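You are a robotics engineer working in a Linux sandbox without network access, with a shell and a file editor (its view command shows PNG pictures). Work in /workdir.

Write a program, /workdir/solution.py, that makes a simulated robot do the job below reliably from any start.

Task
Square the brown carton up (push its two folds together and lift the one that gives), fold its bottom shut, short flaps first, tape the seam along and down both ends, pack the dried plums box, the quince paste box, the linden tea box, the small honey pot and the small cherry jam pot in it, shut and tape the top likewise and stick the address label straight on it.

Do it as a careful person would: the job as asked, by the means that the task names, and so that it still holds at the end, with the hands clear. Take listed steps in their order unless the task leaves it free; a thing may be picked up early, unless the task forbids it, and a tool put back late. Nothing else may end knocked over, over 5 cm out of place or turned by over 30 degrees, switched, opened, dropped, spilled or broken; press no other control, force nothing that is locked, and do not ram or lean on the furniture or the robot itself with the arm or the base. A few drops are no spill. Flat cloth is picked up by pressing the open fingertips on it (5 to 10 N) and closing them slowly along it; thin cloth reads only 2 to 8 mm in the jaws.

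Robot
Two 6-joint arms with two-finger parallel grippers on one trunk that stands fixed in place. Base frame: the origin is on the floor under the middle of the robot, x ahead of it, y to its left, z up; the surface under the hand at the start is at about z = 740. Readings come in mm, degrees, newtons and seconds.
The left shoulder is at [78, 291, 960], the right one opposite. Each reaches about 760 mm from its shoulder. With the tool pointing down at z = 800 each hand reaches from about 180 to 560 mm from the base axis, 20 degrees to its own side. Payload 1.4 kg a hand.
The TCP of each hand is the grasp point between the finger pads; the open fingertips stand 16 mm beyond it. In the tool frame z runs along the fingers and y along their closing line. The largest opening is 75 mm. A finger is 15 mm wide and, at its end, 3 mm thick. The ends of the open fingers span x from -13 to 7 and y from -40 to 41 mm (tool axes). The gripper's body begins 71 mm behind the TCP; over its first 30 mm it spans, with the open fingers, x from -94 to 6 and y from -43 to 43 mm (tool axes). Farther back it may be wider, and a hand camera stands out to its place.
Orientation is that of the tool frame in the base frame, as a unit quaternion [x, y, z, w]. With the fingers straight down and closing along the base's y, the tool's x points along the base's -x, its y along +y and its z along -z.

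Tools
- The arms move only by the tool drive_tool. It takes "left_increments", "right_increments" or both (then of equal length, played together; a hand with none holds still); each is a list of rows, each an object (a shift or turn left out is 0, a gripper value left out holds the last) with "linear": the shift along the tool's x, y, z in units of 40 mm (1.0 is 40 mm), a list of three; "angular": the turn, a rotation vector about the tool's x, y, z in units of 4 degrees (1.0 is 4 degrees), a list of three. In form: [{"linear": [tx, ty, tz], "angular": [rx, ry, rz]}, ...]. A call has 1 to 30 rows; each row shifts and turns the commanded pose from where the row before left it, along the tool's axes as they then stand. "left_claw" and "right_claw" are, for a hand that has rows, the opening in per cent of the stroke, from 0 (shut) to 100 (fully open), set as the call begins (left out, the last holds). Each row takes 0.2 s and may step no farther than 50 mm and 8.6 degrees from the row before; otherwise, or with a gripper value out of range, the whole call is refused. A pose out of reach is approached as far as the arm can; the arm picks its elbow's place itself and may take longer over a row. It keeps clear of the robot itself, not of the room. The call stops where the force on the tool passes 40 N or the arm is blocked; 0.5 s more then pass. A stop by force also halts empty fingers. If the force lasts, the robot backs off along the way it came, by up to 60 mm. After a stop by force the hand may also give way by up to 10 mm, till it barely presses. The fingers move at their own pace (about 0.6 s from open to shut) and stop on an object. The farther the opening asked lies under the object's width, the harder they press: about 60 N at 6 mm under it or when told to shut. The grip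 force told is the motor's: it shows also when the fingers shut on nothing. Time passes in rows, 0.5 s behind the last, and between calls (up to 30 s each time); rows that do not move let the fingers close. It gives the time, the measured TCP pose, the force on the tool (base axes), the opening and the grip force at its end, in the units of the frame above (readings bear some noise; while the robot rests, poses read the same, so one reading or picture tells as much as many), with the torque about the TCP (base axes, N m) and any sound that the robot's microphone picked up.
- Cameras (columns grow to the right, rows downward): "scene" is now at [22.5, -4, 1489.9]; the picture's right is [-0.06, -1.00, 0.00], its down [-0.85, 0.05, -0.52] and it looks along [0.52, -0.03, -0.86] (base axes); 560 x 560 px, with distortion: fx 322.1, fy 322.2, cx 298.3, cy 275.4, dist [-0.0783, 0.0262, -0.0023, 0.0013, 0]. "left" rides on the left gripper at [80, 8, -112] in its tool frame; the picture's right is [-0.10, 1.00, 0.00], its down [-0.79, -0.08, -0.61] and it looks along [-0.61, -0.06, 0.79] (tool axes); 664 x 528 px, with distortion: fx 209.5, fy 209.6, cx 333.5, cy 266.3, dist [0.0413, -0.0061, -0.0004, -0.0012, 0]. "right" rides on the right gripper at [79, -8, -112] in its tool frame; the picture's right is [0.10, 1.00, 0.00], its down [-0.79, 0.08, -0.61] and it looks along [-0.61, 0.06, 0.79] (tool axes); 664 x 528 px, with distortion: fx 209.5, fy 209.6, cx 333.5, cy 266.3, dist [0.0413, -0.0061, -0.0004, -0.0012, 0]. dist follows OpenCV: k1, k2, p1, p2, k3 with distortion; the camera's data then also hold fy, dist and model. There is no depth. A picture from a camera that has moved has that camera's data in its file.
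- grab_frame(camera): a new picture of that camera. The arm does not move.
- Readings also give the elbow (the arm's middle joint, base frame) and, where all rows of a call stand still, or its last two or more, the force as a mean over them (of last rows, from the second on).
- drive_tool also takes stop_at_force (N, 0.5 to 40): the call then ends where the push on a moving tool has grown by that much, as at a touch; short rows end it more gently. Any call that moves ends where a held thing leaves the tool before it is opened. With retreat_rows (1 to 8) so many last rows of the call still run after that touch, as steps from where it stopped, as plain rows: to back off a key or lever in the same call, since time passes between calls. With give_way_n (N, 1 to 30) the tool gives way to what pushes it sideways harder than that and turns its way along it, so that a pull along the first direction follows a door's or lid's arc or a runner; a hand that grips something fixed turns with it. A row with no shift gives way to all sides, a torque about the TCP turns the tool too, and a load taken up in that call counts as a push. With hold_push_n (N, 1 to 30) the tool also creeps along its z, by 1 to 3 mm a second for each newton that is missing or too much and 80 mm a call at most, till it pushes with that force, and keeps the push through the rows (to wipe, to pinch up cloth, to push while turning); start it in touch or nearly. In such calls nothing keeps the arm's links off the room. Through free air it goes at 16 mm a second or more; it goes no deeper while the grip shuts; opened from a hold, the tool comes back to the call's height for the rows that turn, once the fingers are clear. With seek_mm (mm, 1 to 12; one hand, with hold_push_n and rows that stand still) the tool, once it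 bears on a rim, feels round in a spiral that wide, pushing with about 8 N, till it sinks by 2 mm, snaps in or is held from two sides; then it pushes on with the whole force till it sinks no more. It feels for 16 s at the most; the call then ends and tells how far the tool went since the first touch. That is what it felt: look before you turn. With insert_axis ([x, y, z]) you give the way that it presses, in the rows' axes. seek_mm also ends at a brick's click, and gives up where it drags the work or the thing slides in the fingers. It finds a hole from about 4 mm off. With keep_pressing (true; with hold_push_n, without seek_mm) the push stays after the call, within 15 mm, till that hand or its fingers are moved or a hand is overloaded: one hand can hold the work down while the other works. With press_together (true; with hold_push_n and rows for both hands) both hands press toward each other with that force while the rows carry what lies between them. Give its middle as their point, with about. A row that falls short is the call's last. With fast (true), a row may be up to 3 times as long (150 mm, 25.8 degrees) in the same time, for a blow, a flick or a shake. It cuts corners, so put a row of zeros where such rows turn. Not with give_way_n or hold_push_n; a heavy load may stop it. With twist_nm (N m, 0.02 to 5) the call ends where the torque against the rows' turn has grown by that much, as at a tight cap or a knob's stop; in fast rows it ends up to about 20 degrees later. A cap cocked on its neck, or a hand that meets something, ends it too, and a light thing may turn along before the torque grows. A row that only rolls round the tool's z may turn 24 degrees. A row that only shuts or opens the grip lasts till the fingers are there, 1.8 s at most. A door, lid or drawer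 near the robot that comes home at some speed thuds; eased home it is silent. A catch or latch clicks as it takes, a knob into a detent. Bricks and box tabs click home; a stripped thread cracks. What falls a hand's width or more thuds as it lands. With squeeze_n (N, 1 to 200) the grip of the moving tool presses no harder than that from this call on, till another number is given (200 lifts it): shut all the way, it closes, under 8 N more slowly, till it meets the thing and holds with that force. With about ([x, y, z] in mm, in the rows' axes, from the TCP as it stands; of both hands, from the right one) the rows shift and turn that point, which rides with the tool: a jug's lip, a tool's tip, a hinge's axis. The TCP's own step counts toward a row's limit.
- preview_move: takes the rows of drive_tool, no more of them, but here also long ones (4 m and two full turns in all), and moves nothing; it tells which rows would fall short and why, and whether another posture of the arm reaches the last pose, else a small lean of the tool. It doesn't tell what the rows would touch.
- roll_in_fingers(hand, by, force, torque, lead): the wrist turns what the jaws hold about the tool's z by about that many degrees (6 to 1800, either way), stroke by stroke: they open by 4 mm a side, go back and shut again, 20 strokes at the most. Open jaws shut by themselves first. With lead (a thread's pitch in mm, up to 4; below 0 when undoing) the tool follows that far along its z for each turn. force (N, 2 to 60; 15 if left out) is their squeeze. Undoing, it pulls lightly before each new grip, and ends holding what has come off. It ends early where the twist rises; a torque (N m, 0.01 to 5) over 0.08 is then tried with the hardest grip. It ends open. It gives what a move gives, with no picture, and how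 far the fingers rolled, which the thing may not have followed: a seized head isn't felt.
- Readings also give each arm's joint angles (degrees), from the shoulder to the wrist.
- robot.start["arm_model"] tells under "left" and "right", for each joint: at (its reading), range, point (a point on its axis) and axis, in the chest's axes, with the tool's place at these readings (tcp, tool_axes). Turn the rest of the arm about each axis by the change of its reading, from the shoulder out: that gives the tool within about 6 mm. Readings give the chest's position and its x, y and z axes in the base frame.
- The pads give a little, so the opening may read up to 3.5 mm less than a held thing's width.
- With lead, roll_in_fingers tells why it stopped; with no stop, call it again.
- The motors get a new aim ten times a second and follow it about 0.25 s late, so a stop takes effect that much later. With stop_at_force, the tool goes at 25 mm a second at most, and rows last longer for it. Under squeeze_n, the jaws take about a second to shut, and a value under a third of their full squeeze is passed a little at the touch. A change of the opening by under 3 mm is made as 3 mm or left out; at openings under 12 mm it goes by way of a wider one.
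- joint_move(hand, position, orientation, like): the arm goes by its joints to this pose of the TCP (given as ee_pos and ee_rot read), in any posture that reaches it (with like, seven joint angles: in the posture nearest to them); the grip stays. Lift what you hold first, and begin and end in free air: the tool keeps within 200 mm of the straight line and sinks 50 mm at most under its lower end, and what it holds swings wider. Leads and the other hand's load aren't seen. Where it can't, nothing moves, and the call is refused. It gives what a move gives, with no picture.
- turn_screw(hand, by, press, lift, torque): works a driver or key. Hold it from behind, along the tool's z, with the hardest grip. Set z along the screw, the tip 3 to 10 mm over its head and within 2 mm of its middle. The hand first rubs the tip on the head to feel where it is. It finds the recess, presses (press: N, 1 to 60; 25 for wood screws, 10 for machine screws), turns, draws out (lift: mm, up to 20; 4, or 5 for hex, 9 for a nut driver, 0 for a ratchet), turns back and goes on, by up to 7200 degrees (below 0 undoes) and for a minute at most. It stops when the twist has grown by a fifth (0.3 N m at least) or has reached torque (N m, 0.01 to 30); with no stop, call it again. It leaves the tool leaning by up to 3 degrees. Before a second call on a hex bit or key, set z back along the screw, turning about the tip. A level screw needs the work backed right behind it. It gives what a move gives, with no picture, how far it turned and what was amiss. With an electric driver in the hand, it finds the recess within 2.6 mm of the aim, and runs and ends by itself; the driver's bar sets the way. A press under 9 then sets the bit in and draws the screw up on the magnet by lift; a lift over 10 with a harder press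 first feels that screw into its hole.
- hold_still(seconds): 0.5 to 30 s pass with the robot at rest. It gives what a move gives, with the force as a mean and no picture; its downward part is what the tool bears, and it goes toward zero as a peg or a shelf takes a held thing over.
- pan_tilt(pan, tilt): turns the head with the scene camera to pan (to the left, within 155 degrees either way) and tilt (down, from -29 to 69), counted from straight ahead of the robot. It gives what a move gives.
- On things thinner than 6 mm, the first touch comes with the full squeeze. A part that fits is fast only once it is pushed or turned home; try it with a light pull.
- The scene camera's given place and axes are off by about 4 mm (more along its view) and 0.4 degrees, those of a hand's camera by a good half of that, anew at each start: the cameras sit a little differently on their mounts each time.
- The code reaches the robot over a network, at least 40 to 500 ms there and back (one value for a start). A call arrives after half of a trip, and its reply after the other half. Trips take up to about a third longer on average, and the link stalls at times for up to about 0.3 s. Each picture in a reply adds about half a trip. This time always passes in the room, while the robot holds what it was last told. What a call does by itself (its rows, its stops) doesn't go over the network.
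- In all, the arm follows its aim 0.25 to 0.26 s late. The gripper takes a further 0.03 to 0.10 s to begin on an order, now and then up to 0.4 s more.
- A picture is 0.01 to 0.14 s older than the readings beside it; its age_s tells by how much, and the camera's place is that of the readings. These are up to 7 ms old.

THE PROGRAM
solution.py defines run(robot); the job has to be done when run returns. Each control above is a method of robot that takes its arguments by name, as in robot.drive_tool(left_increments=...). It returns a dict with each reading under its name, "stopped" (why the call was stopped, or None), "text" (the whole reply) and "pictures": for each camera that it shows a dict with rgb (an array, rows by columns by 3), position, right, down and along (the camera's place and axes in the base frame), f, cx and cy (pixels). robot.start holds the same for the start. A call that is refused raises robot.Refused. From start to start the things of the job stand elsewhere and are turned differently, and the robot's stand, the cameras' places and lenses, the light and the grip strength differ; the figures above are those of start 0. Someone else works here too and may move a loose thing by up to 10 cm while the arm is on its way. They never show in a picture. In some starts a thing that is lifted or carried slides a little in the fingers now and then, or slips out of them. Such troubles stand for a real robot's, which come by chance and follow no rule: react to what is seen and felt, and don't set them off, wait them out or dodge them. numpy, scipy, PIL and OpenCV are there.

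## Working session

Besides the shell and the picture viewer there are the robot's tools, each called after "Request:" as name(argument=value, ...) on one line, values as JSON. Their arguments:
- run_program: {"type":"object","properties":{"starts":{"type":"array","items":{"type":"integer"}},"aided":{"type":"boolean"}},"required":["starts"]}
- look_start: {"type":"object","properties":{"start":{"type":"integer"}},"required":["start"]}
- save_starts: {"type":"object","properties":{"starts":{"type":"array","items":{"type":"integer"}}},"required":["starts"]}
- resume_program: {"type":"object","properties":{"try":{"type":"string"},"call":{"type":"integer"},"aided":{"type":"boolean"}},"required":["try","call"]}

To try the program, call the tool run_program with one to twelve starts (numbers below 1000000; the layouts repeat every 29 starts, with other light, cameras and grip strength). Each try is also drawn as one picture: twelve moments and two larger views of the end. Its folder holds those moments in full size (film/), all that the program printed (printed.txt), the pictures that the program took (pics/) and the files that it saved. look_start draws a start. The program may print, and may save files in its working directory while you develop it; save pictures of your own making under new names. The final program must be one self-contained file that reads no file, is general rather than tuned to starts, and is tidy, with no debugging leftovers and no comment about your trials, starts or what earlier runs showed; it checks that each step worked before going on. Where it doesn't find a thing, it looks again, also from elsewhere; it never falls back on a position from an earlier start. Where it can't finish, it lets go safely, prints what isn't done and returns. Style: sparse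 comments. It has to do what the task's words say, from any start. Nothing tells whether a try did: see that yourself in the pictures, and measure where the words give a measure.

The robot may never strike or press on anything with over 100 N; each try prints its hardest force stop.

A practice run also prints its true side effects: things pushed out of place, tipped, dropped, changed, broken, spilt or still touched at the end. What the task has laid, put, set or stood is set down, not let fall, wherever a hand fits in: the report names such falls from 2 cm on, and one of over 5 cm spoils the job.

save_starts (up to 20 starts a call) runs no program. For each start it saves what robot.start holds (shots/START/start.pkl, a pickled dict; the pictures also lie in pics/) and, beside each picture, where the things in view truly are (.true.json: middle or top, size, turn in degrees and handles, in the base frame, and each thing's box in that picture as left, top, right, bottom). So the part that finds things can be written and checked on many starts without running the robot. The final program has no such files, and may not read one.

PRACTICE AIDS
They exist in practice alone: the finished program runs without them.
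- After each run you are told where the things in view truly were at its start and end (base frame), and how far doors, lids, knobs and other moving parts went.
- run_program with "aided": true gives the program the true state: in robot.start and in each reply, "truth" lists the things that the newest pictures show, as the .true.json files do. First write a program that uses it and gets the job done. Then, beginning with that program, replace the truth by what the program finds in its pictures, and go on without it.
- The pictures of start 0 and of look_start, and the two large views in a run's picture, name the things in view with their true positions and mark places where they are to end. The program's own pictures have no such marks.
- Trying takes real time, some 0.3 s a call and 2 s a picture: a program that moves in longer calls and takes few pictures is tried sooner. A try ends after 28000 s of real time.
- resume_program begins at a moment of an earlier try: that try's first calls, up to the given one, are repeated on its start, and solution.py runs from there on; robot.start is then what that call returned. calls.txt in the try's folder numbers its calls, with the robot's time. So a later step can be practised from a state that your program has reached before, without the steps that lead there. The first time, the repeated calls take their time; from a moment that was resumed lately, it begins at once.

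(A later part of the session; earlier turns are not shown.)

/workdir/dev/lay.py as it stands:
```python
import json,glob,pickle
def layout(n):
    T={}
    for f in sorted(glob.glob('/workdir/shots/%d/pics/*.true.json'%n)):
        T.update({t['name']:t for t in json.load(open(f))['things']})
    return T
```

```bash
cd /workdir; cat src/h_folding.py
```

```text
from g_hands import *


# ---------------------------------------------------------------- squaring, standing up and folding

HANGING = 68      # how steeply the carton hangs from a flap
STROKE = np.array([0, 30, 60, 90, 115, 135])
LONG_FOLD, LONG_REST = 76, 43


def stopping(base, angle, out=0., up=0.):
    """The left hand at the fold that stays on the table."""
    place = xyz(0, 113 + out, up + np.interp(angle, [60, 115], [-2, 0]))
    return base @ tip_at(place, turn(X, -np.interp(angle, [60, 120], [30, 58])) @ DOWN, Z * 15)


def lifting(base, angle, out=0., up=0.):
    """The right hand at the fold that gives."""
    axes = turn(X, np.interp(angle, [30, 90], [6, -18])) @ turn(Y, -np.interp(angle, [10, 70], [0, 20])) @ DOWN
    place = xyz(0, -110 - out, 6 + up) + turn(X, -angle) @ -Y * 150
    return base @ tip_at(place, axes, xyz(0, 6, np.interp(angle, [2, 60], [3, 5])))


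def overfolding(base, angle, out=0.):
    """The right hand on the short wall, pushing the carton past square so that it springs back to square."""
    place = np.array([0, -110, 2]) + turn(X, -angle) @ [0, -128, -2 - out]
    return base @ tip_at(place, turn(X, np.interp(angle, [90, 110, 150], [18, 35, 25])) @ turn(Y, -20) @ DOWN, Z * 15)


def squeezing(base, angle):
    """The right hand's force, along the diagonal so that the carton does not tip."""
    diagonal = 220 * Y - turn(X, -angle) @ -Y * 150
    size = np.interp(angle, [8, 17, 30, 45, 60, 90], [22, 15, 8.5, 5.5, 4.2, 3.2]) / np.linalg.norm(diagonal, axis=-1)
    return (diagonal * size[..., None] + xyz(0, 0, -np.interp(angle, [20, 60, 90], [0, 1.2, 6]))) @ base[:3, :3].T


def raising(base, goal, share):
    """The upper bottom flap's frame as the carton is swung up (share 0 to 1), set on an edge and tipped upright at goal (1 to 2)."""
    tilt, bend = np.interp(share, [0, 1, 2], [0, HANGING, 90]), np.interp(share, [0, .35, 1, 2], [22, 11, 9, -10])
    start, end = spot(base), spot(goal) - [0, 0, 90]
    end[2] = start[2] + wrap(end[2] - start[2])
    edge = np.array([HALF[2] + FLAP, 0, -OUTSIDE[1]])
    end[:2] += level(end[2])[:2] * (-(turn(Y, HANGING) @ edge)[0] - OUTSIDE[1])
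    x, y, yaw = np.moveaxis(start + np.multiply.outer(np.minimum(share, 1), end - start), -1, 0)
    tipping = (turn(Y, np.minimum(tilt, HANGING)) @ edge)[..., 0]
    lift = np.interp(share, [0, .3, .8, 1, 2], [0, 14, 14, -2, 0])
    return stand(x, y, yaw) @ frame(xyz(tipping, 0, lift), turn(Y, tilt)) @ frame([-HALF[2], 0, HALF[1]] - edge, turn(Y, bend))


def raising_pinches():
    along, slant, flip = ways((-20, 0, 20), range(-40, 41, 10), (0, 180))
    return frame(xyz(-26, along, 0), turn(Z, slant) @ pointing(X, -Z) @ turn(Z, flip)), np.abs(slant) * .08 + np.abs(along) * .03


def bars(flap):
    """The hand's slanted edge laid across both short flaps."""
    sway, yaw = ways(range(-40, 41, 5), (-10, 0, 10))
    return tip_at([62, -16 * flap[1], 47], turn(Z, yaw) @ turn(X, sway) @ turn(Y, -52.5) @ DOWN @ turn(Z, 180), [-8, 0, 14])


class Folder(Hands):
    def plan_squaring(self, base):
        angles = 2, 30, 60, 90
        left = [(stopping(base, 2, 6, 40), [])] + [(stopping(base, a), []) for a in (2, 128)]
        right = [(lifting(base, 2, 12, 40), [])] + [(lifting(base, a), []) for a in angles] + [(overfolding(base, a), []) for a in (90, 128)]
        room = min(self.pick(arm, stages, width=0)[0] for arm, stages in ((self.left, left), (self.right, right)))
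        return min(room, self.plan_raising(base, base @ stand(-20, 0, 90, 0), [0, .5])[0] + 2) if room > 0 else room

    def lay_out(self):
        """Slides the flat carton to where both hands can work on it; whether it was there."""
        flat, room = self.base @ inverse(LOWER_WALL), self.plan_squaring(self.base)
        leeway = self.gauge(FLAT_FOOT, ['carton'], 45)
        room = min(room, leeway(spot(flat))[0] + 20)
        if room >= 8 and abs(spot(flat)[2]) < 14:
            return True
        better, goal = self.site(leeway, *around([440, -50, 0], (150, 150, 12)), lambda pose: self.plan_squaring(pose @ LOWER_WALL))
        if better < room + 2 and abs(spot(flat)[2]) < 20:
            return True
        enough(better, 'square the carton up')
        pairs = [[(x, y, 0), (-x, -y, 0)] for x, y in ((0, 150), (85, 125), (-85, 125), (0, 110))]
        self.base = self.drag(self.way(self.gauge(FLAT_FOOT, ['carton'], 110), flat, goal), TABLE + 9, pairs, []) @ LOWER_WALL

    def square_up(self):
        self.see_tube()
        if self.opening > 84:
            return True
        if self.opening < 8 and not self.lay_out():
            return False
        base, start, left, right, down = self.base, self.opening, self.left, self.right, -Z * 4

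        def both(angles, poses, forces, share=1.):
            self.push((left, stopping(base, angles), down - forces * [share, share, 0]), (right, poses, forces))

        for arm, place, out in (left, stopping, 6), (right, lifting, 12):
            self.grip(arm, 0)
            self.travel(arm, place(base, start, out, 40), margin=8)
            self.settle(arm)
            self.slide(arm, place(base, start, out, 2), mm=8)
            self.settle(arm, times=2)
        self.push((left, [stopping(base, start, 6)] * 3, np.outer([.4, .7, 1], down)))
        closing = np.linspace(1, 0, 6)[1:]
        self.push((left, stopping(base, start, closing * 6), down), (right, lifting(base, start, closing * 12)))
        angles = np.full(10, start)
        both(angles, lifting(base, angles), np.outer(np.linspace(.1, 1, 10), squeezing(base, start)))
        angles = np.r_[3:11, 11:31:1.5, 32:91:2]
        angles = angles[angles >= start]
        both(angles, lifting(base, angles), squeezing(base, angles))
        poses = line(right.goal, overfolding(base, 90), 5, 4)
        both(np.full(len(poses), 90), poses, np.tile(base[:3, 1] * 3.3, (len(poses), 1)))
        angles = np.arange(92, 129, 2)
        forces = (turn(X, -angles) @ xyz(0, np.interp(angles, [92, 128], [0, 2.5]), np.interp(angles, [90, 175], [3.3, 5.5]))[..., None])[..., 0]
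        both(angles, overfolding(base, angles), forces @ base[:3, :3].T, .7)
        self.opening, angles = 92, np.arange(126, 79, -3)
        self.push((left, stopping(base, np.maximum(angles, 110), np.linspace(0, 12, len(angles)), 4)), (right, overfolding(base, angles, 3)))
        self.blocks['carton'] = tube(base, self.opening)
        self.push(*[(arm, line(arm.goal, frame(base[:3, 1] * 30 * SIGN[arm.side] + Z * 35) @ arm.goal)) for arm in (left, right)])

    def plan_raising(self, base, goal, shares=(0, .35, .7, 1, 2)):
        grips, cost = raising_pinches()
        stages = [(raising(base, goal, share) @ grips, []) for share in shares]
        stages = [(back(lifted(stages[0][0], -1), 75), []), *stages, (back(stages[-1][0], 60), [])]
        options = [(*self.pick(arm, stages, cost, width=70), arm) for arm in (self.right, self.left)]
        room, way, arm = max(options, key=lambda option: option[0])
        return room, arm, grips[way]

    def stand_up(self):
        if self.box is not None:
            try:
                self.see_box()
                return True
            except Trouble:
                self.box = None
        self.see_tube()
        if self.opening < 78:
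            return self.square_up() and False
        base = self.base @ frame(-Y * HALF[1] * 2 * np.cos(np.radians(self.opening)))
        room, goal = self.site(self.gauge(FOOT, ['carton'], 0), *around([400, -70, 98]), lambda pose: self.plan_raising(base, pose)[0])
        enough(room, 'stand the carton up')
        _, arm, grip = self.plan_raising(base, goal)
        first = raising(base, goal, 0) @ grip
        self.reach(arm, lifted(first, -1), 74, 75)
        self.push((arm, line(arm.goal, first, 1)[:3]), **{arm.side + '_claw': 0})
        if not 1.2 < self.grip(arm, 0) < 7:
            raise Trouble('the fingers have missed the flap')
        self.push((arm, raising(base, goal, np.r_[np.linspace(0, 1, 20)[1:], np.linspace(1, 2, 12)]) @ grip))
        self.note(lifted(goal, ON_FLAPS - TABLE))
        self.release(arm, 60, 60)

    def plan_short(self, box):
        plans = []
        for arm, flap in zip(self.arms.values(), SHORT_FLAPS):
            keys = [(apply(flap_frame(box, flap, angle), [0, 4, 55] if angle else [0, 26, 70]),
                     [*panels(box, {**self.angles, **dict.fromkeys(SHORT_FLAPS, angle)}), screen(box[:3, 3], box[:3, 0])]) for angle in STROKE]
            plans.append(self.stroke(arm, keys))
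            if plans[-1][0] < 0:
                break
        return min(room for room, _ in plans) + 3, [axes for _, axes in plans]

    def fold_short(self):
        """Both short flaps at once and well past flat, as they spring back."""
        self.see_box()
        if min(self.angles[flap] for flap in SHORT_FLAPS) > 55:
            return True
        axes, = self.ready(self.plan_short, [400, -50, 95])
        box, deepest = self.box, 135 if self.box[2, 3] == ON_FLAPS else 128

        def both(angles, out, force):
            for arm, flap, own in zip(self.arms.values(), SHORT_FLAPS, axes):
                faces = flap_frame(box, flap, np.array(angles, float))
                places = (faces @ frame(xyz(0, 4 + out, 55)))[..., :3, 3]
                yield arm, tip_at(places, blend(own, STROKE, angles)), -faces[:, :3, 1] * np.reshape(force, (-1, 1))

        first = min(0, *self.angles.values())
        for arm, poses, _ in both([first], 30, 0):
            self.grip(arm, 0)
            self.travel(arm, poses[0], margin=10)
            self.settle(arm, times=2)
        self.push(*both([first] * 5, np.linspace(24, 0, 5), 0))
        angles = np.r_[first:deepest:3, [deepest] * 4]
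        self.push(*both(angles, 0, np.interp(angles, [0, 45, deepest - 1, deepest], [.5, 2, 2, 5])))
        self.note(box, dict.fromkeys(SHORT_FLAPS, 78))
        self.push(*both(np.linspace(deepest, 50, 16), 5, 0))
        self.push(*[(arm, line(arm.goal, frame(Z * 50 + box[:3, 0] * SIGN[arm.side] * 30) @ arm.goal)) for arm in self.arms.values()])

    def plan_long(self, box, flap):
        """The left hand turns the flap by its end; while the other long flap is still up, the right holds the short ones down."""
        grips, angles = pinches(ends_only=True), {**self.angles, **dict.fromkeys(SHORT_FLAPS, 88)}
        stages = [(back(flap_frame(box, flap, angle) @ grips, mm), panels(box, {**angles, flap: angle}))
                  for angle, mm in ((self.angles[flap], 50), (self.angles[flap], 0), (36, 0), (LONG_FOLD, 0), (LONG_REST, 50))]
        room, way = self.pick(self.left, stages, (grips[:, 2, 3] < 50) * 2., width=12)
        if room < 0 or max(self.angles[other] for other in LONG_FLAPS) > 25:
            return room, grips[way], None
        holds, left = box @ bars(flap), self.balls_at(self.left, np.array([poses[way] for poses, _ in stages[1:3]]), width=3)
        near = [*panels(box, {**angles, flap: 30})[6:], *left]
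        spare, hold = self.pick(self.right, [(holds, near), (lifted(holds, 45), near), (frame(Z * 100 - box[:3, 0] * 25) @ holds, near)], excuse=0, width=0)
        return min(room, spare + 2), grips[way], holds[hold]

    def fold_long(self, flap, wish):
        self.see_box()
        if self.angles[flap] > 25:
            return True
        grip, bar = self.ready(lambda box: self.plan_long(box, flap), wish)
        box, left, right, start = self.box, self.left, self.right, self.angles[flap]

        def turning(first, last):
            faces = flap_frame(box, flap, np.linspace(first, last, int((last - first) / 3) + 2)[1:])
            poses, force = faces @ grip, -Z * 8
            torques = np.cross(faces[:, :3, 3] - poses[:, :3, 3], force) + faces[:, :3, 0] * 250
            self.push((left, poses, np.c_[np.tile(force, (len(poses), 1)), torques]))

        self.pinch(left, flap_frame(box, flap, start) @ grip, mm=50)
        if bar is not None:
            above, heights = frame(Z * 100 - box[:3, 0] * 25) @ bar, np.arange(40, -1, -4)
            self.grip(right, 0)
            self.travel(right, above, margin=8)
            self.slide(right, lifted(bar, 45))
            self.settle(right)
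            self.push((right, lifted(bar, heights), np.outer(np.interp(heights, [0, 35], [5, 0]), -Z)))
        turning(start, 36)
        if bar is not None:
            self.slide(right, lifted(bar, 45), above)
            self.park(right)
        turning(36, LONG_FOLD)
        self.push((left, flap_frame(box, flap, np.linspace(LONG_FOLD, LONG_REST, 8)) @ grip))
        self.seen.update(dict.fromkeys(SHORT_FLAPS, 86))
        self.note(box, {**dict.fromkeys(SHORT_FLAPS, 86), flap: LONG_REST - 3})
        self.release(left, PINCH_WIDTH, 50)
```

```bash
cd /workdir; cat src/i_taping.py
```

```text
from h_folding import *


# ---------------------------------------------------------------- taping and turning over

TAPING_GRASP = frame([25, 0, 27], turn(Y, -27) @ DOWN @ turn(Z, 180))
ROLLER, ROLLER_RADIUS = np.array([206., -33, 29]), 12
TOP_START = ROLLER_RADIUS * np.pi / 2      # distances along the roller's way, from the first edge
TOP_END = TOP_START + 2 * OUTSIDE[0]
LAST_WALL, TAIL = TOP_END + TOP_START, 47
CORNER_WIDTH, TURNING_HEIGHT = 62, TABLE + 198


def tape_way(distance):
    """The roller's axis and the way that it presses, in the carton's frame."""
    normal = turn(Y, np.interp(distance, [0, TOP_START, TOP_END, LAST_WALL], [0, 90, 90, 180])) @ X
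    along = np.interp(distance, [TOP_START, TOP_END], [-OUTSIDE[0], OUTSIDE[0]])
    return xyz(along, 0, OUTSIDE[2] + np.minimum(distance, 0) - np.maximum(distance - LAST_WALL, 0)) - normal * ROLLER_RADIUS, normal


def gun_hand(box, distance, tilt, out=0.):
    axis, normal = tape_way(distance)
    return box @ tip_at(axis - normal * np.expand_dims(out, -1), np.c_[-Z, -X, Y] @ turn(Z, -tilt), ROLLER) @ TAPING_GRASP


def roofs():
    """The open fingers astride the seam."""
    along, lean, flip = ways((60, 48, 72), (28, 20, 36, 44), (180, 0))
    return tip_at(xyz(along, 0, OUTSIDE[2]), turn(Y, lean) @ DOWN @ turn(Z, flip)), np.abs(along - 60) * .15 + np.abs(lean - 28) * .1 + (flip == 0)


def cornering(corner, way, share, out=0.):
    """The open fingers astride an upright edge; the hand dips toward the table before the carton is turned and after."""
    yaw, skew, flip, before, after = way
    inward = unit([-corner[0], -corner[1], 0])
    axes = turn(Z, yaw) @ pointing(inward, np.cross(Z, inward)) @ turn(Z, skew)
    middle = (OUTSIDE - np.abs(axes[..., 1]) * CORNER_WIDTH / 2) * [*corner, 0]
    return tip_at(middle, axes @ turn(Y, before * (1 - share) - after * share) @ turn(Z, flip), xyz(-1, 0, 14 + out))


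def tumbling(box, goal, share, height):
    """The carton on its way to goal, turned over about a diagonal."""
    start, diagonal = spot(box), OUTSIDE * [1, -1, 0]
    step = spot(goal) - start - [0, 0, 2 * heading(diagonal)]
    step[2] = wrap(step[2], 180)
    return stand(*np.moveaxis(start + np.multiply.outer(share, step), -1, 0), height) @ frame(axes=turn(diagonal, 180 * np.asarray(share)))


class Taper(Folder):
    def __init__(self, robot):
        super().__init__(robot)
        self.taped = False

    def plan_taping(self, box):
        first, last = ways((5, 15, -5), (-62, -56, -68))
        keys = ((-TAIL, first, 16), (-TAIL, first, 0), (TOP_START / 2, first, 20), (125, first, 0), (190, (first + last) / 2, 0),
                (TOP_END - 9, last, 0), (LAST_WALL, last, 4), (LAST_WALL + TAIL, last, 0), (LAST_WALL + TAIL, last, 28))
        poses, held = [gun_hand(box, *key) for key in keys], dict(thing=self.gun, grasp=TAPING_GRASP, width=22)
        room, way = self.pick(self.right, [(pose, solid(box)) for pose in poses], np.abs(first - 5) * .1 + np.abs(last + 62) * .4, **held)
        if room < 0:
            return room, None, None, None
        right = self.balls_at(self.right, np.array(poses)[:, way], **held)
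        holds, cost = roofs()
        spare, roof = self.pick(self.left, [(lifted(box @ holds, 80), []), (box @ holds, [*solid(box), right[1], right[3]])], cost, width=75)
        axes = ATTITUDES[ATTITUDES[:, 2, 2] < -.45]
        rests = np.concatenate([tip_at(apply(box, [along, -52, OUTSIDE[2]]), axes) for along in (10, -40, 60)])
        more, rest = self.pick(self.left, [(lifted(rests, 25), []), (rests, [*solid(box), right[5], right[7]])], rests[:, 2, 2] * 4 + 4, width=0)
        return min(room, spare, more), (first[way], last[way]), box @ holds[roof], rests[rest]

    def roller(self, box):
        return apply(inverse(box) @ self.right.pose @ inverse(TAPING_GRASP), ROLLER)

    def feel(self, box, distance):
        """Moves the roller toward the card till it stays behind; the carton's frame as felt."""
        arm, (axis, normal) = self.right, tape_way(distance)
        start, first, way, gone = arm.goal, self.roller(box), box[:3, :3] @ normal, 0
        for _ in range(6):
            self.slide(arm, frame(way * (gone + 9)) @ start, mm=3)
            before, gone = gone, (self.roller(box) - first) @ normal
            if gone - before < 3.6 and (self.roller(box) - axis) @ normal > -10:
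                return box @ frame(normal * ((self.roller(box) - axis) @ normal + .7))
        raise Trouble('the roller does not meet the carton')

    def roll(self, box, distances, tilts, forces, outs=0., step=3):
        distances, tilts, forces, outs = np.broadcast_arrays(np.atleast_1d(distances), tilts, forces, outs)
        (axes, normals), poses = tape_way(distances), gun_hand(box, distances, tilts, outs)
        normals = normals @ box[:3, :3].T
        pushes = normals * forces[:, None]
        self.follow(self.right, poses, np.c_[pushes, np.cross(apply(box, axes) - poses[:, :3, 3], pushes)], apply(inverse(TAPING_GRASP), ROLLER),
                    [normal if force else None for normal, force in zip(normals, forces)], step)

    def round_edge(self, box, first, last, tilt):
        """Through the air, as a pressed roller would shoot over the edge."""
        self.roll(box, first, tilt, [1.5, 0], [0, 1.5], step=2)
        self.roll(box, np.linspace(first, last, 10)[1:], tilt, 0, [3, 4, 4, 4, 4, 4, 4, 3, 2])
        self.roll(box, last, tilt, [0, 0, 1, 2.5, 4], [2, .5, 0, 0, 0], step=1)

    def lay_tape(self, tilts, roof, rest):
        """One strip up a wall, along the seam and down the other wall; whether each stretch was heard to run off unbroken."""
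        box, left, right, (first, last), heard = self.box, self.left, self.right, tilts, []
        self.grip(left, 75)
        self.travel(left, lifted(roof, 80), margin=8)
        self.settle(left)
        heights = np.arange(75, -1, -5)
        self.push((left, lifted(roof, heights), np.outer(np.interp(heights, [0, 45, 55], [20, 6, 0]), -Z)))
        if gap(roof, left.pose)[2] > 12:
            raise Trouble('the flaps do not go down')
        self.blocks['carton'] = solid(box)
        self.travel(right, gun_hand(box, TOP_START + 25, first, 16), margin=5)
        self.settle(right)
        box = self.feel(box, TOP_START + 25)
        self.slide(right, *gun_hand(box, np.array([TOP_START + 25, TOP_START / 2, -10, -TAIL]), first, [16, 20, 16, 16]), mm=8)
        self.settle(right)
        box = self.feel(box, -TAIL)
        self.roll(box, -TAIL, first, [1, 2.5, 4])
        self.sounds = []
        self.roll(box, np.linspace(3 - TAIL, -10, 12), first, 4)
        heard.append(self.sounds.count('rip'))
        self.round_edge(box, -10, TOP_START + 8, first)
        self.roll(box, np.arange(TOP_START + 13, 125, 5), first, 6, step=4)
        self.lean_on(left, 16, 0)
        self.slide(left, lifted(left.goal, 40))
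        self.park(left)
        distances = np.linspace(125, TOP_END - 9, 24)
        self.roll(box, distances, np.interp(distances, [130, TOP_END - 9], tilts), 6, step=4)
        self.roll(box, TOP_END - 9, last, [3, 1], step=2)
        heard.append(self.sounds.count('rip'))
        box = lifted(box, self.roller(box)[2] + 1 - tape_way(TOP_END)[0][2])
        self.grip(left, 0)
        self.travel(left, lifted(rest, 25), margin=5)
        self.slide(left, rest, mm=5)
        self.lean_on(left, 0, 12)
        self.round_edge(box, TOP_END - 9, LAST_WALL + 15, last)
        self.roll(box, np.linspace(LAST_WALL + 18, LAST_WALL + TAIL, 10), last, 4, step=2)
        heard.append(self.sounds.count('rip'))
        whole = 'snap' not in self.sounds and np.diff([0, *heard]).min() > 0
        self.roll(box, LAST_WALL + TAIL, last, [3, 2, 1, 0], step=2)
        self.roll(box, LAST_WALL + TAIL, last, 0, np.arange(4, 30, 5))
        self.lean_on(left, 12, 0)
        self.slide(left, lifted(rest, 40))
        self.park(left)
        return whole

    def tape_up(self, wish):
        self.see_box()
        self.sealed = min(self.angles[flap] for flap in LONG_FLAPS) > 80
        if self.sealed and self.taped:
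            return True
        plan = self.ready(self.plan_taping, wish)
        self.see(self.gun)
        park = self.gun.pose
        self.take_up(self.gun, *self.choose_grasp(self.gun, TAPING_GRASP[None], TAPING_GRASP[None]))
        self.gun.set_aside = park
        self.taped = self.lay_tape(*plan)
        self.seen.update(dict.fromkeys(SHORT_FLAPS, 90))
        self.note(self.box, dict.fromkeys(FLAPS, 90))
        self.put_down(self.right, park)

    def plan_turning(self, box, goal):
        turns = ways((-20, -10, 0, 10, 20), (-20, -10, 0, 10, 20), (0, 180), (0, 10, 20, 30, 40), (10, 20, 30, 40))
        cost = np.abs(turns[:2]).sum(0) * .15 + turns[3:].sum(0) * .03
        keys = [(0, ON_FLAPS, 45), (0, ON_FLAPS, 0), *[(share, TURNING_HEIGHT, 0) for share in np.linspace(0, 1, 7)], (1, ON_BOTTOM, 0), (1, ON_BOTTOM, 45)]
        room, picked = ROOMY, []
        for arm, corner in (self.left, (1, -1)), (self.right, (-1, 1)):
            stages = [(pose @ cornering(corner, turns, share, out), moved(pose, [cuboid(-OUTSIDE - Z * FLAP, OUTSIDE)]))
                      for share, height, out in keys for pose in [tumbling(box, goal, share, height)]]
            spare, way = self.pick(arm, stages, cost, excuse=24, width=CORNER_WIDTH)
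            room = min(room, spare)
            picked.append((arm, corner, turns[:, way]))
            if room < 0:
                break
        return room, picked

    def plan_turn_over(self, box):
        leeway, wish = self.gauge(FOOT, ['carton'], 10), [420, 0, spot(box)[2] - 62]
        return self.site(leeway, *around(wish, (90, 90, 24)), lambda goal: self.plan_turning(box, goal)[0], tries=6)

    def turn_over(self):
        """Between the open fingers of both hands, which hold two opposite edges."""
        self.see_box()
        if not self.sealed:
            return True
        goal, = self.ready(self.plan_turn_over, [440, 0, 130])
        box, (_, picked) = self.box, self.plan_turning(self.box, goal)

        def both(shares, heights, outs, forces):
            shares, heights, outs, forces = np.broadcast_arrays(np.atleast_1d(shares), heights, outs, forces)
            poses = tumbling(box, goal, shares, heights)
            self.push(*[(arm, poses @ cornering(corner, way, shares, outs), poses[:, :3, :3] @ unit(OUTSIDE * [*corner, 0]) * -forces[:, None])
                        for arm, corner, way in picked], regardless=True)

        for arm, corner, way in picked:
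            self.grip(arm, CORNER_WIDTH)
            self.travel(arm, box @ cornering(corner, way, 0, 45), margin=5)
            self.settle(arm)
        both(0, ON_FLAPS, np.linspace(38, 0, 7), 0)
        both(0, ON_FLAPS, 0, np.linspace(0, 7, 5)[1:])
        both(0, np.linspace(ON_FLAPS, TURNING_HEIGHT, 9)[1:], 0, 7)
        both(np.linspace(0, 1, 31)[1:], TURNING_HEIGHT, 0, 7)
        both(1, np.linspace(TURNING_HEIGHT, ON_BOTTOM - 3, 16)[1:], 0, 7)
        self.sealed, self.taped, self.seen = False, False, dict.fromkeys(FLAPS, 0.)
        self.note(lifted(goal, ON_BOTTOM - TABLE), self.seen)
        both(1, ON_BOTTOM, 0, np.linspace(7, 0, 5)[1:])
        both(1, ON_BOTTOM, np.linspace(5, 45, 6), 0)
```

```bash
cd /workdir; cat src/j_job.py; cat dev/dry.py dev/spy.py dev/ds.py dev/old.py
```

```text
from i_taping import *


# ---------------------------------------------------------------- the job

LANE = {'left': 310, 'right': 370}      # things keep so far from the middle, out of the carton's way
# in the carton: the fingertips' x and y, what the thing rests on, the hand's lean to the side, how far the thing reaches past the tips
SLOTS = {'dried plums box': (-28, -36, 0, -20, 22), 'linden tea box': (-28, 24, 0, 5, 20), 'honey pot': (30, -33, 0, -20, 0),
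         'cherry jam pot': (30, 24, 0, 5, 0), 'quince paste box': (-26, 20, 43, 2, -20)}
PACKING_LEAN, PACKING_DEPTH, FLOOR = 12, 14, 7 - OUTSIDE[2]
LABEL_HALF, LABEL_FREE = 57, 97


def packing_grasps(thing):
    grasp = tip_at([-SLOTS[thing.name][4], 0, thing.size[2] - PACKING_DEPTH], turn(Y, -PACKING_LEAN) @ DOWN)
    return frame(axes=turn(Z, np.arange(0, 360, 15 if thing.round else 180))) @ grasp


def lowering(box, thing, lean, sway, share):
    """The tool on its way from above the flaps (share 0) down to the thing's slot (1)."""
    x, y, bed, side, _ = SLOTS[thing.name]
    below = thing.size[2] - PACKING_DEPTH
    bottom = FLOOR + bed + 1 + below * np.cos(np.radians(side)) + thing.size[1] / 2 * np.sin(np.radians(abs(side)))
    top, entry = HALF[2] + FLAP + below + 24, max(40, bottom + 25)
    place = [np.interp(share, [0, .6, .85, 1], values) for values in ([x * .6, x, x, x], [y * .3, y * .7, y, y], [top, entry, bottom + 18, bottom])]
    late = np.minimum(share / .6, 1)
    return box @ tip_at(xyz(*place), turn(X, sway + (side - sway) * late) @ turn(Z, 180 * (x < 0)) @ turn(Y, (lean - PACKING_LEAN) * late - lean) @ DOWN)


def label_pinch(dip, slant, flip):
    """The fingertips on the label's edge; x runs along the label."""
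    return tip_at(np.zeros(3), turn(Y, dip) @ turn(Z, slant) @ pointing(X, Z) @ turn(Z, flip))


def laying(site, slant, flip, height):
    """The label's far end meets the carton first and stays there while the hand comes down."""
    reach = np.sqrt(LABEL_FREE ** 2 - np.minimum(height, 66) ** 2)
    return site @ frame(xyz(LABEL_HALF - reach, 0, height)) @ label_pinch(32, slant, flip)


class Job(Taper):
    def __init__(self, robot):
        super().__init__(robot)
        self.gun_home, self.gun_grasp, self.packed, self.labelled = None, None, set(), None

    def reserve_gun_park(self):
        gun, places = self.gun, ways(range(200, 640, 15), range(-640, -300, 15), range(-180, 180, 10)).T
        self.gun_home, (self.gun_grasp, _) = gun.pose, self.choose_grasp(gun, *grasps(gun))
        corners = np.vstack([apply(pose, HULL * half) for pose, half in gun.body])
        inmost = (stand(*places.T)[:, 1] @ np.c_[corners, np.ones(len(corners))].T).max(1)
        pots = [thing for thing in self.goods if thing.round]
        middles = (stand(*places.T) @ np.r_[gun.middle, 1])[:, :2]
        crowding = sum(np.linalg.norm(middles - thing.pose[:2, 3], axis=1) < 150 for thing in pots)
        cost = np.clip(inmost + LANE['right'] + 10, 0, None) * 2 + crowding * 15
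        gun.set_aside = self.free_site(gun, places, cost, [self.gun_grasp, TAPING_GRASP], [thing.name for thing in pots] + ['carton'])
        self.reserved = moved(gun.set_aside, [(pose, half + 18) for pose, half in gun.body])
        return True

    def set_aside(self, thing):
        """Moves one of the goods out of the way, or nearer, if need be."""
        self.see(thing)
        arm, here = self.arm_for(thing), spot(thing.pose)
        side, lane = SIGN[arm.side], LANE[arm.side]
        if thing.set_aside is not None and np.linalg.norm(gap(thing.set_aside, thing.pose)[:2]) < 25:
            return True
        clear = self.gauge(thing.body, list(self.blocks), 99, self.reserved)(here)[0] > 0
        if clear and side * here[1] > lane - 20 and self.plan_taking(thing, thing.pose, packing_grasps(thing))[0] > 7:
            return True
        tool, grasp = self.choose_grasp(thing, *grasps(thing))
        places = ways(range(200, 640, 15), np.arange(200, 660, 15) * side, range(0, 360, 30)).T
        cost = np.clip(lane + 30 - side * places[:, 1], 0, None) * 2 + np.linalg.norm(places[:, :2] - here[:2], axis=1) * .1
        cost += np.clip(np.linalg.norm(places[:, :2] - arm.points[0, :2], axis=1) - 440, 0, None)
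        thing.set_aside = self.free_site(thing, places, cost, [grasp, packing_grasps(thing)])
        self.take_up(thing, tool, grasp)
        self.put_down(arm, thing.set_aside)

    def move_gun(self, goal):
        self.see(self.gun)
        if (np.abs(gap(self.gun.pose, goal)[[0, 1, 5]]) < [20, 20, 10]).all():
            return True
        self.take_up(self.gun, self.gun_grasp, self.gun_grasp)
        self.put_down(self.right, goal)

    def plan_packing(self, box, thing):
        lean, sway = ways((12, 20, 28, 36), (0, -10, -20, -30))
        stages = [(lowering(box, thing, lean, sway, share), panels(box, self.angles)) for share in (0, .2, .4, .6, 1)]
        room, way = self.pick(self.arm_for(thing), stages, lean * .1 + np.abs(sway - SLOTS[thing.name][3]) * .1, width=thing.size[1] + 4)
        return room + 3, lean[way], sway[way]

    def pack(self, thing):
        self.see_box()
        if thing.name in self.packed:
            if self.find(self.look(), thing) is None:
                return True
            self.packed.remove(thing.name)
        arm = self.arm_for(thing)
        lean, sway = self.ready(lambda box: self.plan_packing(box, thing), [390, 0, 90])
        self.see(thing)
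        grips = packing_grasps(thing)
        if self.plan_taking(thing, thing.pose, grips)[0] < 2:
            thing.set_aside = None
            return self.set_aside(thing) and False
        self.take_up(thing, *self.choose_grasp(thing, grips, grips))
        path = lowering(self.box, thing, lean, sway, np.linspace(0, 1, 21))
        self.travel(arm, path[0], margin=6)
        self.check_held(arm)
        self.settle(arm)
        self.push((arm, path[:18]))
        self.settle(arm, times=2)
        self.push((arm, path[18:]))
        self.packed.add(thing.name)
        self.grip(arm, arm.width + 9, squeeze_n=200)
        arm.hold(None)
        self.slide(arm, back(path[-1], 18), *path[12::-2])

    def plan_label(self, box, slant, flip):
        way, side = ways((180, 0, 90, 270), (-33, 33))
        sites = box @ frame(xyz(0, side * (way % 180 == 0), OUTSIDE[2]), turn(Z, way))
        stages = [(laying(sites, slant, flip, height), solid(box)) for height in (100, 66, 6)] + [(back(laying(sites, slant, flip, 6), 50), [])]
        room, pick = self.pick(self.left, stages, (way > 0) * (way != 180) * 6., excuse=20, width=4)
        if room < 0:
            return room, None, None
        axes, cost = pressing((0, 12, 24, 36))
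        presses, left = tip_at(apply(sites[pick], [12, 0, 0]), axes), self.balls_at(self.left, stages[2][0][pick], width=10)[0]
        spare, press = self.pick(self.right, [(lifted(presses, 30), [left]), (presses, [left, *solid(box)])], cost, width=0)
        return min(room, spare), sites[pick], presses[press]

    def stick_label(self):
        label, left, right = self.label, self.left, self.right
        self.see_box()
        if self.labelled is not None:
            return True
        self.see(label)
        dip, slant, flip = ways((25, 33, 41), (0, -15, 15, -30, 30), (0, 180))
        grips = frame(xyz(13 - LABEL_HALF - 7 * np.abs(np.sin(np.radians(slant))), 0, 75)) @ label_pinch(dip, slant, flip)
        stages = [(label.pose @ frame(offset) @ grips, moved(label.pose, label.body[:1])) for offset in ([-35, 0, 0], [0, 0, 0], [-10, 0, 60])]
        room, way = self.pick(left, stages, (dip - 25) * .3 + np.abs(slant) * .15, [label.name], excuse=20, width=24)
        enough(room, 'take the label')
        self.reserved = moved(self.gun_home, [(pose, half + 25) for pose, half in self.gun.body])
        site, press = self.ready(lambda box: self.plan_label(box, slant[way], flip[way]), [420, -20, 100], (150, 180, 42))
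        self.grip(left, 24)
        self.travel(left, stages[0][0][way], margin=8)
        self.settle(left)
        self.confirm(left, label)
        self.slide(left, label.pose @ frame(-X * 20) @ grips[way], label.pose @ grips[way], mm=5)
        self.settle(left)
        self.grip(left, 0)
        self.slide(left, *label.pose @ frame([[-5, 0, 20], [-10, 0, 50], [-20, 0, 110]]) @ grips[way], mm=4)
        left.load = np.array([[x, 0, 70, 32.] for x in (-16, 14)])
        path = laying(site, slant[way], flip[way], np.r_[100:66:-6, 66:5:-4])
        self.travel(left, path[0], margin=8)
        left.hold(None)
        self.push((left, path[:7]))
        self.settle(left)
        self.push((left, path[7:]))
        self.labelled = inverse(self.box) @ site
        self.grip(right, 0)
        self.travel(right, lifted(press, 30), margin=5)
        self.settle(right)
        self.slide(right, press, mm=5)
        self.lean_on(right, 0, 8)
        self.grip(left, 10)
        self.slide(left, frame(site[:3, 0] * -30 + Z * 4) @ path[-1], mm=3)
        self.slide(left, frame(site[:3, 0] * -60 + Z * 40) @ path[-1])
        self.park(left)
        self.lean_on(right, 8, 0)
        self.slide(right, lifted(press, 30))

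    def let_go(self):
        """Puts down what is held and gets both hands clear."""
        for arm in self.arms.values():
            with suppress(Trouble, self.robot.Refused):
                self.drive({arm: [arm.aim]}, {arm: [np.zeros(6)]})
                if arm.thing:
                    self.slide(arm, lifted(arm.goal, 30))
            with suppress(Trouble, self.robot.Refused):
                if arm.thing is self.gun:
                    self.put_down(arm, self.gun.set_aside)
                elif arm.thing:
                    places = ways(range(200, 640, 15), np.arange(100, 660, 15) * SIGN[arm.side], range(0, 360, 30)).T
                    self.put_down(arm, self.free_site(arm.thing, places, np.abs(np.abs(places[:, 1]) - 400), [arm.grasp]))
                elif np.abs(arm.aim - PARKED).max() > 3:
                    self.release(arm, max(arm.width, PINCH_WIDTH) if arm.width > 1.2 else 0, 40)
        with suppress(Trouble, self.robot.Refused):
            self.park()

    def attempt(self, step, *details):
        """Each step first looks whether it is done, so it is repeated till it says so."""
        reason = 'it does not come out right'
        for _ in range(7):
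            try:
                if step(*details):
                    return
            except (Trouble, self.robot.Refused) as trouble:
                reason = trouble
                self.let_go()
        raise Trouble(reason)

    def steps(self):
        def closing(end):
            yield 'fold the short flaps of the ' + end, self.fold_short
            yield 'fold a long flap of the ' + end, self.fold_long, (0, 1), [470, -115, 98]
            yield 'fold the other long flap of the ' + end, self.fold_long, (0, -1), [490, -135, 132]
            yield 'tape the ' + end, self.tape_up, [490, -135, 132]

        yield 'find the things', self.survey
        yield 'find a place for the tape gun', self.reserve_gun_park
        for thing in sorted(self.goods, key=lambda thing: thing.pose[0, 3]):
            yield 'move the %s out of the way' % thing.name, self.set_aside, thing
        yield 'move the tape gun out of the way', self.move_gun, self.gun.set_aside
        yield 'square the carton up', self.square_up
        yield 'stand the carton up', self.stand_up
        yield from closing('bottom')
        yield 'turn the carton over', self.turn_over
        for thing in self.goods:
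            yield 'pack the ' + thing.name, self.pack, thing
        yield from closing('top')
        yield 'stick the label on', self.stick_label
        yield 'put the tape gun back', self.move_gun, self.gun_home


def run(robot):
    job = Job(robot)
    for name, *step in job.steps():
        try:
            job.attempt(*step)
        except Trouble as trouble:
            print('Not done: %s, and what follows (%s).' % (name, trouble))
            return
    print('Done.')
"""offline run of the whole job with perfect perception: python3 dev/dry.py LAYOUT... [-v] [-s FIRSTSTEP]"""
import sys,os,pickle,glob,time,traceback,copy; sys.path[:0]=['/workdir/src','/workdir/dev']
from j_job import *
from lay import layout
np.set_printoptions(precision=0,suppress=True,linewidth=200)
V='-v' in sys.argv
class Mock:
    class Refused(Exception): pass
    def __init__(s,st): s.start=st; s.r=dict(st,stopped=None,text=''); s.rows=0; s.calls=0
    def drive_tool(s,**k): s.rows+=len(k.get('left_increments') or k['right_increments'])+4; s.calls+=1; return s.r
    def hold_still(s,**k): return s.r
    preview_move=joint_move=pan_tilt=hold_still
class Dry(Job):
    notes=None
    def say(s,*a): s.notes.append(' '.join(str(x) for x in a))
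    def take(s,r):
        for a in s.arms.values(): a.read_q=a.aim-a.slack(a.aim); a.read_pose=a.nominal(a.read_q)
        return r
    def settle(s,*a,**k): pass
    def look(s,c='scene'): return None
    def find(s,v,t): return None
    def see(s,*t): s.park()
    def confirm(s,*a): pass
    def see_tube(s): s.park(); s.blocks['carton']=tube(s.base,s.opening)
    def see_box(s): s.park(); s.seen=dict(s.angles); s.note(s.box)
    def check_held(s,a,last=None): a.width=a.thing.size[1]
    def feel(s,box,d): return box
    def roller(s,box): return tape_way(TOP_END)[0]-Z
    def roll(s,*a,**k): super().roll(*a,**k); s.sounds.append('rip')
    def grip(s,a,mm,**k): a.width=2.6 if mm==0 and a.width in(30,74) else mm; s.robot.rows+=8; return 2.6 if mm==0 else mm
    def survey(s): s.park(); return True
    def drive(s,paths,leads=None,**k):
        n=max(map(len,paths.values())); Q={a:np.array(padded(paths.get(a,[a.aim]),n)) for a in s.arms.values()}
        o=['%s self %.0f'%(a.side,d) for a in paths for d in[s.self_room(a,Q[a]+np.array(padded((leads or {}).get(a,[a.lead]),n))).min()] if d<-1]
        d=ball_distance(*[a.balls(q) for a,q in Q.items()]).min(); o+=['arms %.0f'%d]*int(d<28)
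        for a in paths:
            b=a.balls(Q[a])
            o+=['%s %s %.0f'%(a.side,nm,d) for nm,bl in s.blocks.items() if bl and nm not in('carton','table') and nm not in s.skip for d in [min(box_distance(b,*x).min() for x in bl)] if d<1]
        if o: s.say('!',[f.name for f in traceback.extract_stack() if 'src' in f.filename and 'motion' not in f.filename][-1],*o)
        return super().drive(paths,leads,**k)
    skip=()
    def reach(s,arm,pose,o,mm=55,thing=None):
        s.skip=(thing.name,) if thing else ()
        return super().reach(arm,pose,o,mm,thing)
    def put_down(s,arm,pose):
        s.skip=(arm.thing.name,); s.say('put',spot(pose)); super().put_down(arm,pose)
    def carry(s,p): s.say('carry',p[-1]); super().carry(p)
    def drag(s,p,*a): r=super().drag(p,*a); s.say('drag',spot(r)); return r
    def ready(s,plan,*a):
        r=super().ready(plan,*a); s.say('r=%.0f'%plan(s.box)[0]); return r
    def let_go(s):
        e=sys.exc_info(); s.say('TROUBLE',e[1],[(f.name,f.lineno) for f in traceback.extract_tb(e[2])[1:]]); raise StopIteration
def world(n):
    """start, table, leaflet, flat, poses"""
    f='/workdir/dev/worlds/%d.pkl'%n
    return pickle.load(open(f,'rb'))
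def make(n,seed=0):
    st,table,leaflet,flat,poses=world(n); j=Dry(Mock(st)); j.notes=[]
    for a in j.arms.values(): a.offset=np.array([0,-.3,1.3,-1.1,.5,5.]); a.reset()
    j.table,j.leaflet=table,leaflet; j.blocks['table']=[block(table[0]@frame(-Z*50),[*table[1][:2]*2,100])]
    j.blocks['leaflet']=moved(leaflet,[(LEAFLET[0][0]@frame([30,0,0]),LEAFLET[0][1]+[30,0,0])]); j.base=flat@LOWER_WALL; j.blocks['carton']=tube(j.base,2)
    for t in(j.gun,j.label,*j.goods): j.place(t,poses[t.name])
    return j
def go(n,until=None):
    j=make(n); t00=time.time(); out=[]
    for name,*step in j.steps():
        if until and name.startswith(until): return j
        j.notes=[]; t=time.time(); r=j.robot.rows; ok=True
        try: j.attempt(*step)
        except StopIteration: ok=False
        except Trouble as e: j.say('FAILED',e); ok=False
        bad=any(x[0] in'!TF' or (x[:2]=='r=' and float(x[2:])<5) for x in j.notes)
        if V or bad: out.append('  %-40s %4.0fs cpu %4.0fs  %s'%(name,(j.robot.rows-r)*.2,time.time()-t,'; '.join(dict.fromkeys(j.notes))))
        if not ok: break
    print('%d: %s sim %.0fs cpu %.0fs calls %d'%(n,'ok' if ok else 'FAIL',j.robot.rows*.2,time.time()-t00,j.robot.calls),*out,sep='\n',flush=True); return j
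if __name__=='__main__':
    L=[int(a) for a in sys.argv[1:] if a.isdigit()] or sorted(int(os.path.basename(f)[:-4]) for f in glob.glob('/workdir/dev/worlds/*.pkl'))
    if len(L)==1: go(L[0])
    else:
        from multiprocessing import Pool
        def one(n): go(n)
        with Pool(2) as p: p.map(one,L,1)
"""dev harness: logging, truth, shots, checkpoints and resume"""
import sys,pickle,glob,traceback,time,os; sys.path[:0]=['/workdir/src','/workdir/dev']
import numpy as np,cv2
np.set_printoptions(precision=1,suppress=True,linewidth=190)
LOG=None
def log(*a):
    global LOG
    LOG=LOG or open('log.txt','w'); print(*a,file=LOG,flush=True)
class Spy:
    def __init__(s,robot): s.real=robot; s.start=robot.start; s.Refused=robot.Refused; s.n=0; s.truth={}; s.last=robot.start; s.time=robot.start['time']; s.see(robot.start)
    def see(s,r): s.truth.update({t['name']:t for t in r.get('truth') or []})
    def __getattr__(s,name):
        def call(**k):
            r=getattr(s.real,name)(**k); s.n+=1; s.last=r; s.time=r.get('time',s.time)
            if name not in('preview_move','grab_frame'):
                extra=[l for l in r['text'].split('\n') if l and not l.startswith(('left_','right_','time','chest','head','left joints','right joints','stops so far'))]
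                extra=[l for l in extra if 'rip' not in l or 'snap' in l]
                if extra: log('   TEXT',s.n,*[e[:150] for e in extra])
            return r
        return call
def pack_picture(p): return dict(p,rgb=cv2.imencode('.png',np.asarray(p['rgb']))[1])
def unpack_picture(p): return dict(p,rgb=cv2.imdecode(p['rgb'],1))
"""survey dataset helpers"""
import sys,pickle,glob; sys.path[:0]=['/workdir/src','/workdir/dev']
import numpy as np
from lay import layout
from d_view import *
np.set_printoptions(precision=2,suppress=True,linewidth=200)
def load(n):
    st,sh=pickle.load(open(glob.glob('/workdir/runs/*_start%d/survey.pkl'%n)[0],'rb')); T=layout(n%29)
    for s in sh: T.update({t['name']:t for t in s[3] or []})
    return st,sh,T
def flat_truth(T):
    t=T['brown carton inside']; w=T.get('brown carton'); 
    if w: return frame([*w['centre'][:2],740],turn(Z,w['yaw']+90))@frame([0,-75,0])
    return frame([*t['top'][:2],740],turn(Z,t['yaw']+90))@frame([45,-75,0])
def pose(t): return frame(t['centre'],turn(Z,t['yaw']))
SETS=sorted({int(f.split('start')[1].split('/')[0]) for f in glob.glob('/workdir/runs/*/survey.pkl')})
from e_eyes import *
import time
def replay(n,cls=None):
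    st,sh,T=load(n)
    class M:
        start=st
        def grab_frame(s,camera): return {'pictures':{camera:s.pic}}
    m=M(); b=(cls or Eyes)(m); shots=[]; b.wait=lambda t:None
    for c,p,R,_ in sh:
        for h,a in b.arms.items(): a.read_q,a.read_pose,a.width=R[h]
        m.pic=p; v=b.look(c); a=b.arms.get(c); shots.append((a,a.read_q if a else None,v))
    return b,shots,T
from PIL import Image
def over(v,blocks,tint=None,reach=3,scale=1,crop=None,**k):
    """picture with the model's outline (cyan), found edges (red) and hidden parts (blue)"""
    im=np.clip(v.rgb-6,0,255).astype('u1'); im[v.clear<.5]=im[v.clear<.5]//2+np.array([0,0,70],'u1')
    P=v.project(outline(blocks,v.pose[:3,3],3)[0]) if blocks else np.zeros((0,2)); o=np.zeros(2)
    if crop:
        C=np.clip(P,0,660); m=(C.min(0)+C.max(0))/2; r=max(np.ptp(C,axis=0).max()*.6,15); o=np.round(m-r); n=int(2*r); scale=crop/n
        im=np.array(Image.fromarray(im).crop([*o.astype(int),*(o+n).astype(int)]))
    im=cv2.resize(im,(crop,crop),interpolation=cv2.INTER_CUBIC) if crop else cv2.resize(im,None,fx=scale,fy=scale,interpolation=cv2.INTER_AREA if scale<1 else cv2.INTER_CUBIC)
    def dots(P,c,r):
        for p in ((P-o+.5)*scale-.5).round().astype(int): cv2.circle(im,tuple(int(x) for x in np.clip(p,-9,9999)),r,c,-1)
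    dots(P,(0,255,255),0)
    if tint: dots(find_edges(v,blocks,tint,reach,**k)[2],(255,0,0),1)
    return im
def sheet(ims,cols,out='/workdir/dev/m.png'):
    h=max(i.shape[0] for i in ims); w=max(i.shape[1] for i in ims); W=np.zeros((h*-(-len(ims)//cols),w*min(cols,len(ims)),3),'u1')
    for k,i in enumerate(ims): W[k//cols*h:k//cols*h+i.shape[0],k%cols*w:k%cols*w+i.shape[1]]=i
    Image.fromarray(W).save(out)
def cal(b,shots,K): return b.calibrate([s[2] for s in shots],{a:np.array([q for x,q,_ in shots if x is a]) for a in b.arms.values()},K)
def calibrated(n,cls=None):
    b,shots,T=replay(n,cls); b.find_table(shots[0][2]); arms,b.head_error,K,poses=pickle.load(open('/tmp/cal%d.pkl'%n,'rb'))
    for h,a in b.arms.items(): vars(a).update(vars(arms[h]))
    for s,p in zip(shots,poses): s[2].pose=p
    return b,[s[2] for s in shots],T,K
def thing_truth(T,name):
    t=next((t for n,t in T.items() if n.endswith(name)),None)
    if t is None: return None
    p=stand(*t['centre'][:2],t['yaw'])
    return p@frame([-65.3,-16,0]) if 'gun' in name else p@frame(axes=turn(Z,90)) if 'label' in name else p
def thing_err(T,t):
    p=thing_truth(T,t.name)
    if p is None or t.pose is None: return None
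    e=spot(t.pose)-spot(p); e[2]=0 if 'pot' in t.name else wrap(e[2],180 if 'box' in t.name else 360); return e
"""old start-12 shots with truth"""
from ds import *
def truth_box(T,a0=90):
    a=next((t['now'] for n,t in T.items() if n.endswith(('left wall','right wall'))),None) or next((180-t['now'] for n,t in T.items() if n.endswith('back wall')),a0)
    c,n=np.cos(np.radians(a)),np.sin(np.radians(a)); k=153.
    mid={'front':np.array([0,k/2]),'back':np.array([k*c,k/2-k*n]),'left':np.array([-111.5+k*c/2,k/2-k*n/2]),'right':np.array([111.5+k*c/2,k/2-k*n/2])}
    P,Q=[],[]; fl={}
    for nm,t in T.items():
        w=nm.split()
        if nm=='brown carton': P.append([0,k/2,0]); Q.append(t['centre'])
        elif nm=='brown carton inside': P.append([0,0,-44.5]); Q.append(t['top'])
        elif nm.endswith('wall'): P.append([*mid[w[2]],0]); Q.append(t['centre'])
        elif nm.endswith('flap'): P.append([*mid[w[2]],(51 if w[2] in('front','back') else 47)*(1 if w[3]=='top' else -1)]); Q.append(t['pivot']); fl[w[2][0]+w[3][0]]=t['now']
    P,Q=np.array(P),np.array(Q); R=Rotation.align_vectors(Q-Q.mean(0),P-P.mean(0))[0].as_matrix()
    B=frame(Q.mean(0)-R@P.mean(0),R); U=an=None
    if abs(B[2,2])>.99:
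        x=B[:3,0]*np.sign(B[1,0]); U=frame(apply(B,[k*c/2,0,0]),turn(Z,heading(x))); e='t' if B[2,2]>0 else 'b'; an={}
        for w,d in(('r',X),('l',-X),('f',Y),('b',-Y)):
            f=tuple(int(round(v)) for v in(U[:3,:3].T@B[:3,:3]@d)[:2]); an[f]=fl.get(w+e)
    return B,a,U,an
def shots(run):
    st=pickle.load(open('/workdir/shots/12/start.pkl','rb')); arms={h:Arm(st,h) for h in SIDES}
    for f in sorted(glob.glob('/workdir/runs/%03d_start12/shot*.pkl'%run)):
        c,p,T,H,truth=pickle.load(open(f,'rb'))
        if c!='scene' or not truth: continue
        balls=[]
        for h,a in arms.items(): a.width=H[h][1]; balls.append(a.balls(a.joints(H[h][0])[0])[0])
        yield f[-6:-4],View(p,T,np.vstack(balls),np.array([-.12,-.15,4.8])),{t['name']:t for t in truth}
```

```bash
cd /workdir; export OMP_NUM_THREADS=1 OPENBLAS_NUM_THREADS=1; ls dev/worlds; cat /tmp/w.py; timeout 550 python3 dev/dry.py 12 -v
```

```text
0.pkl
1.pkl
10.pkl
11.pkl
12.pkl
13.pkl
14.pkl
15.pkl
16.pkl
17.pkl
2.pkl
3.pkl
4.pkl
5.pkl
6.pkl
7.pkl
8.pkl
9.pkl
import sys; sys.path[:0]=['/workdir/src','/workdir/dev']
from ds import *
for n in SETS:
    b,shots,T=replay(n); v=shots[0][2]; b.find_table(v); b.find_leaflet(v); flat=b.find_flat(v); P={}
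    for t in(b.gun,b.label,*sorted(b.goods,key=lambda t:t.round)):
        p=b.find(v,t); b.place(t,p); e=thing_err(T,t); P[t.name]=p
        if p is None or (e is not None and abs(e).max()>16): print(n,t.name,e)
    st=load(n)[0]
    for c in st['pictures'].values(): c.pop('rgb')
    pickle.dump((st,b.table,b.leaflet,flat,P),open('/workdir/dev/worlds/%d.pkl'%(n%29),'wb'))
    print(n,'table x %.0f y %.0f..%.0f yaw %.0f'%(b.table[0][0,3]-b.table[1][0],b.table[0][1,3]-b.table[1][1],b.table[0][1,3]+b.table[1][1],spot(b.table[0])[2]),'leaflet',spot(b.leaflet).round())
12: ok sim 1345s cpu 42s calls 397
  find the things                             8s cpu    0s  
  find a place for the tape gun               0s cpu    1s  
  move the dried plums box out of the way    30s cpu    0s  put [440. 350.  60.]
  move the quince paste box out of the way    0s cpu    0s  
  move the honey pot out of the way          31s cpu    0s  put [ 395. -590.  -90.]
  move the linden tea box out of the way      0s cpu    0s  
  move the cherry jam pot out of the way     29s cpu    1s  put [ 320. -620.    0.]
  move the tape gun out of the way           29s cpu    0s  put [ 350. -505.   20.]
  square the carton up                       94s cpu    1s  drag [ 410. -110.   12.]
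  stand the carton up                        35s cpu    3s  
  fold the short flaps of the bottom         44s cpu    3s  r=15
  fold a long flap of the bottom             57s cpu    1s  r=10
  fold the other long flap of the bottom     59s cpu    1s  carry [ 490. -135.  132.]; r=13
  tape the bottom                           157s cpu    5s  r=13; ! roll arms 27; put [ 350. -505.   20.]
  turn the carton over                       86s cpu    4s  drag [455.   0. 124.]; r=11
  pack the dried plums box                   44s cpu    1s  r=13
  pack the linden tea box                    43s cpu    1s  r=13
  pack the honey pot                         37s cpu    1s  r=12
  pack the cherry jam pot                    38s cpu    1s  r=12
  pack the quince paste box                  40s cpu    1s  r=11
  fold the short flaps of the top            51s cpu    3s  r=15
  fold a long flap of the top                81s cpu    2s  carry [ 485. -130.   86.]; r=10
  fold the other long flap of the top        36s cpu    1s  r=13
  tape the top                              184s cpu    6s  carry [ 490. -135.  132.]; r=14; put [ 350. -505.   20.]
  stick the label on                        100s cpu    6s  drag [420. -20. 100.]; r=18; ! stick_label arms 17
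  put the tape gun back                      31s cpu    0s  put [ 401. -358.    2.]
```

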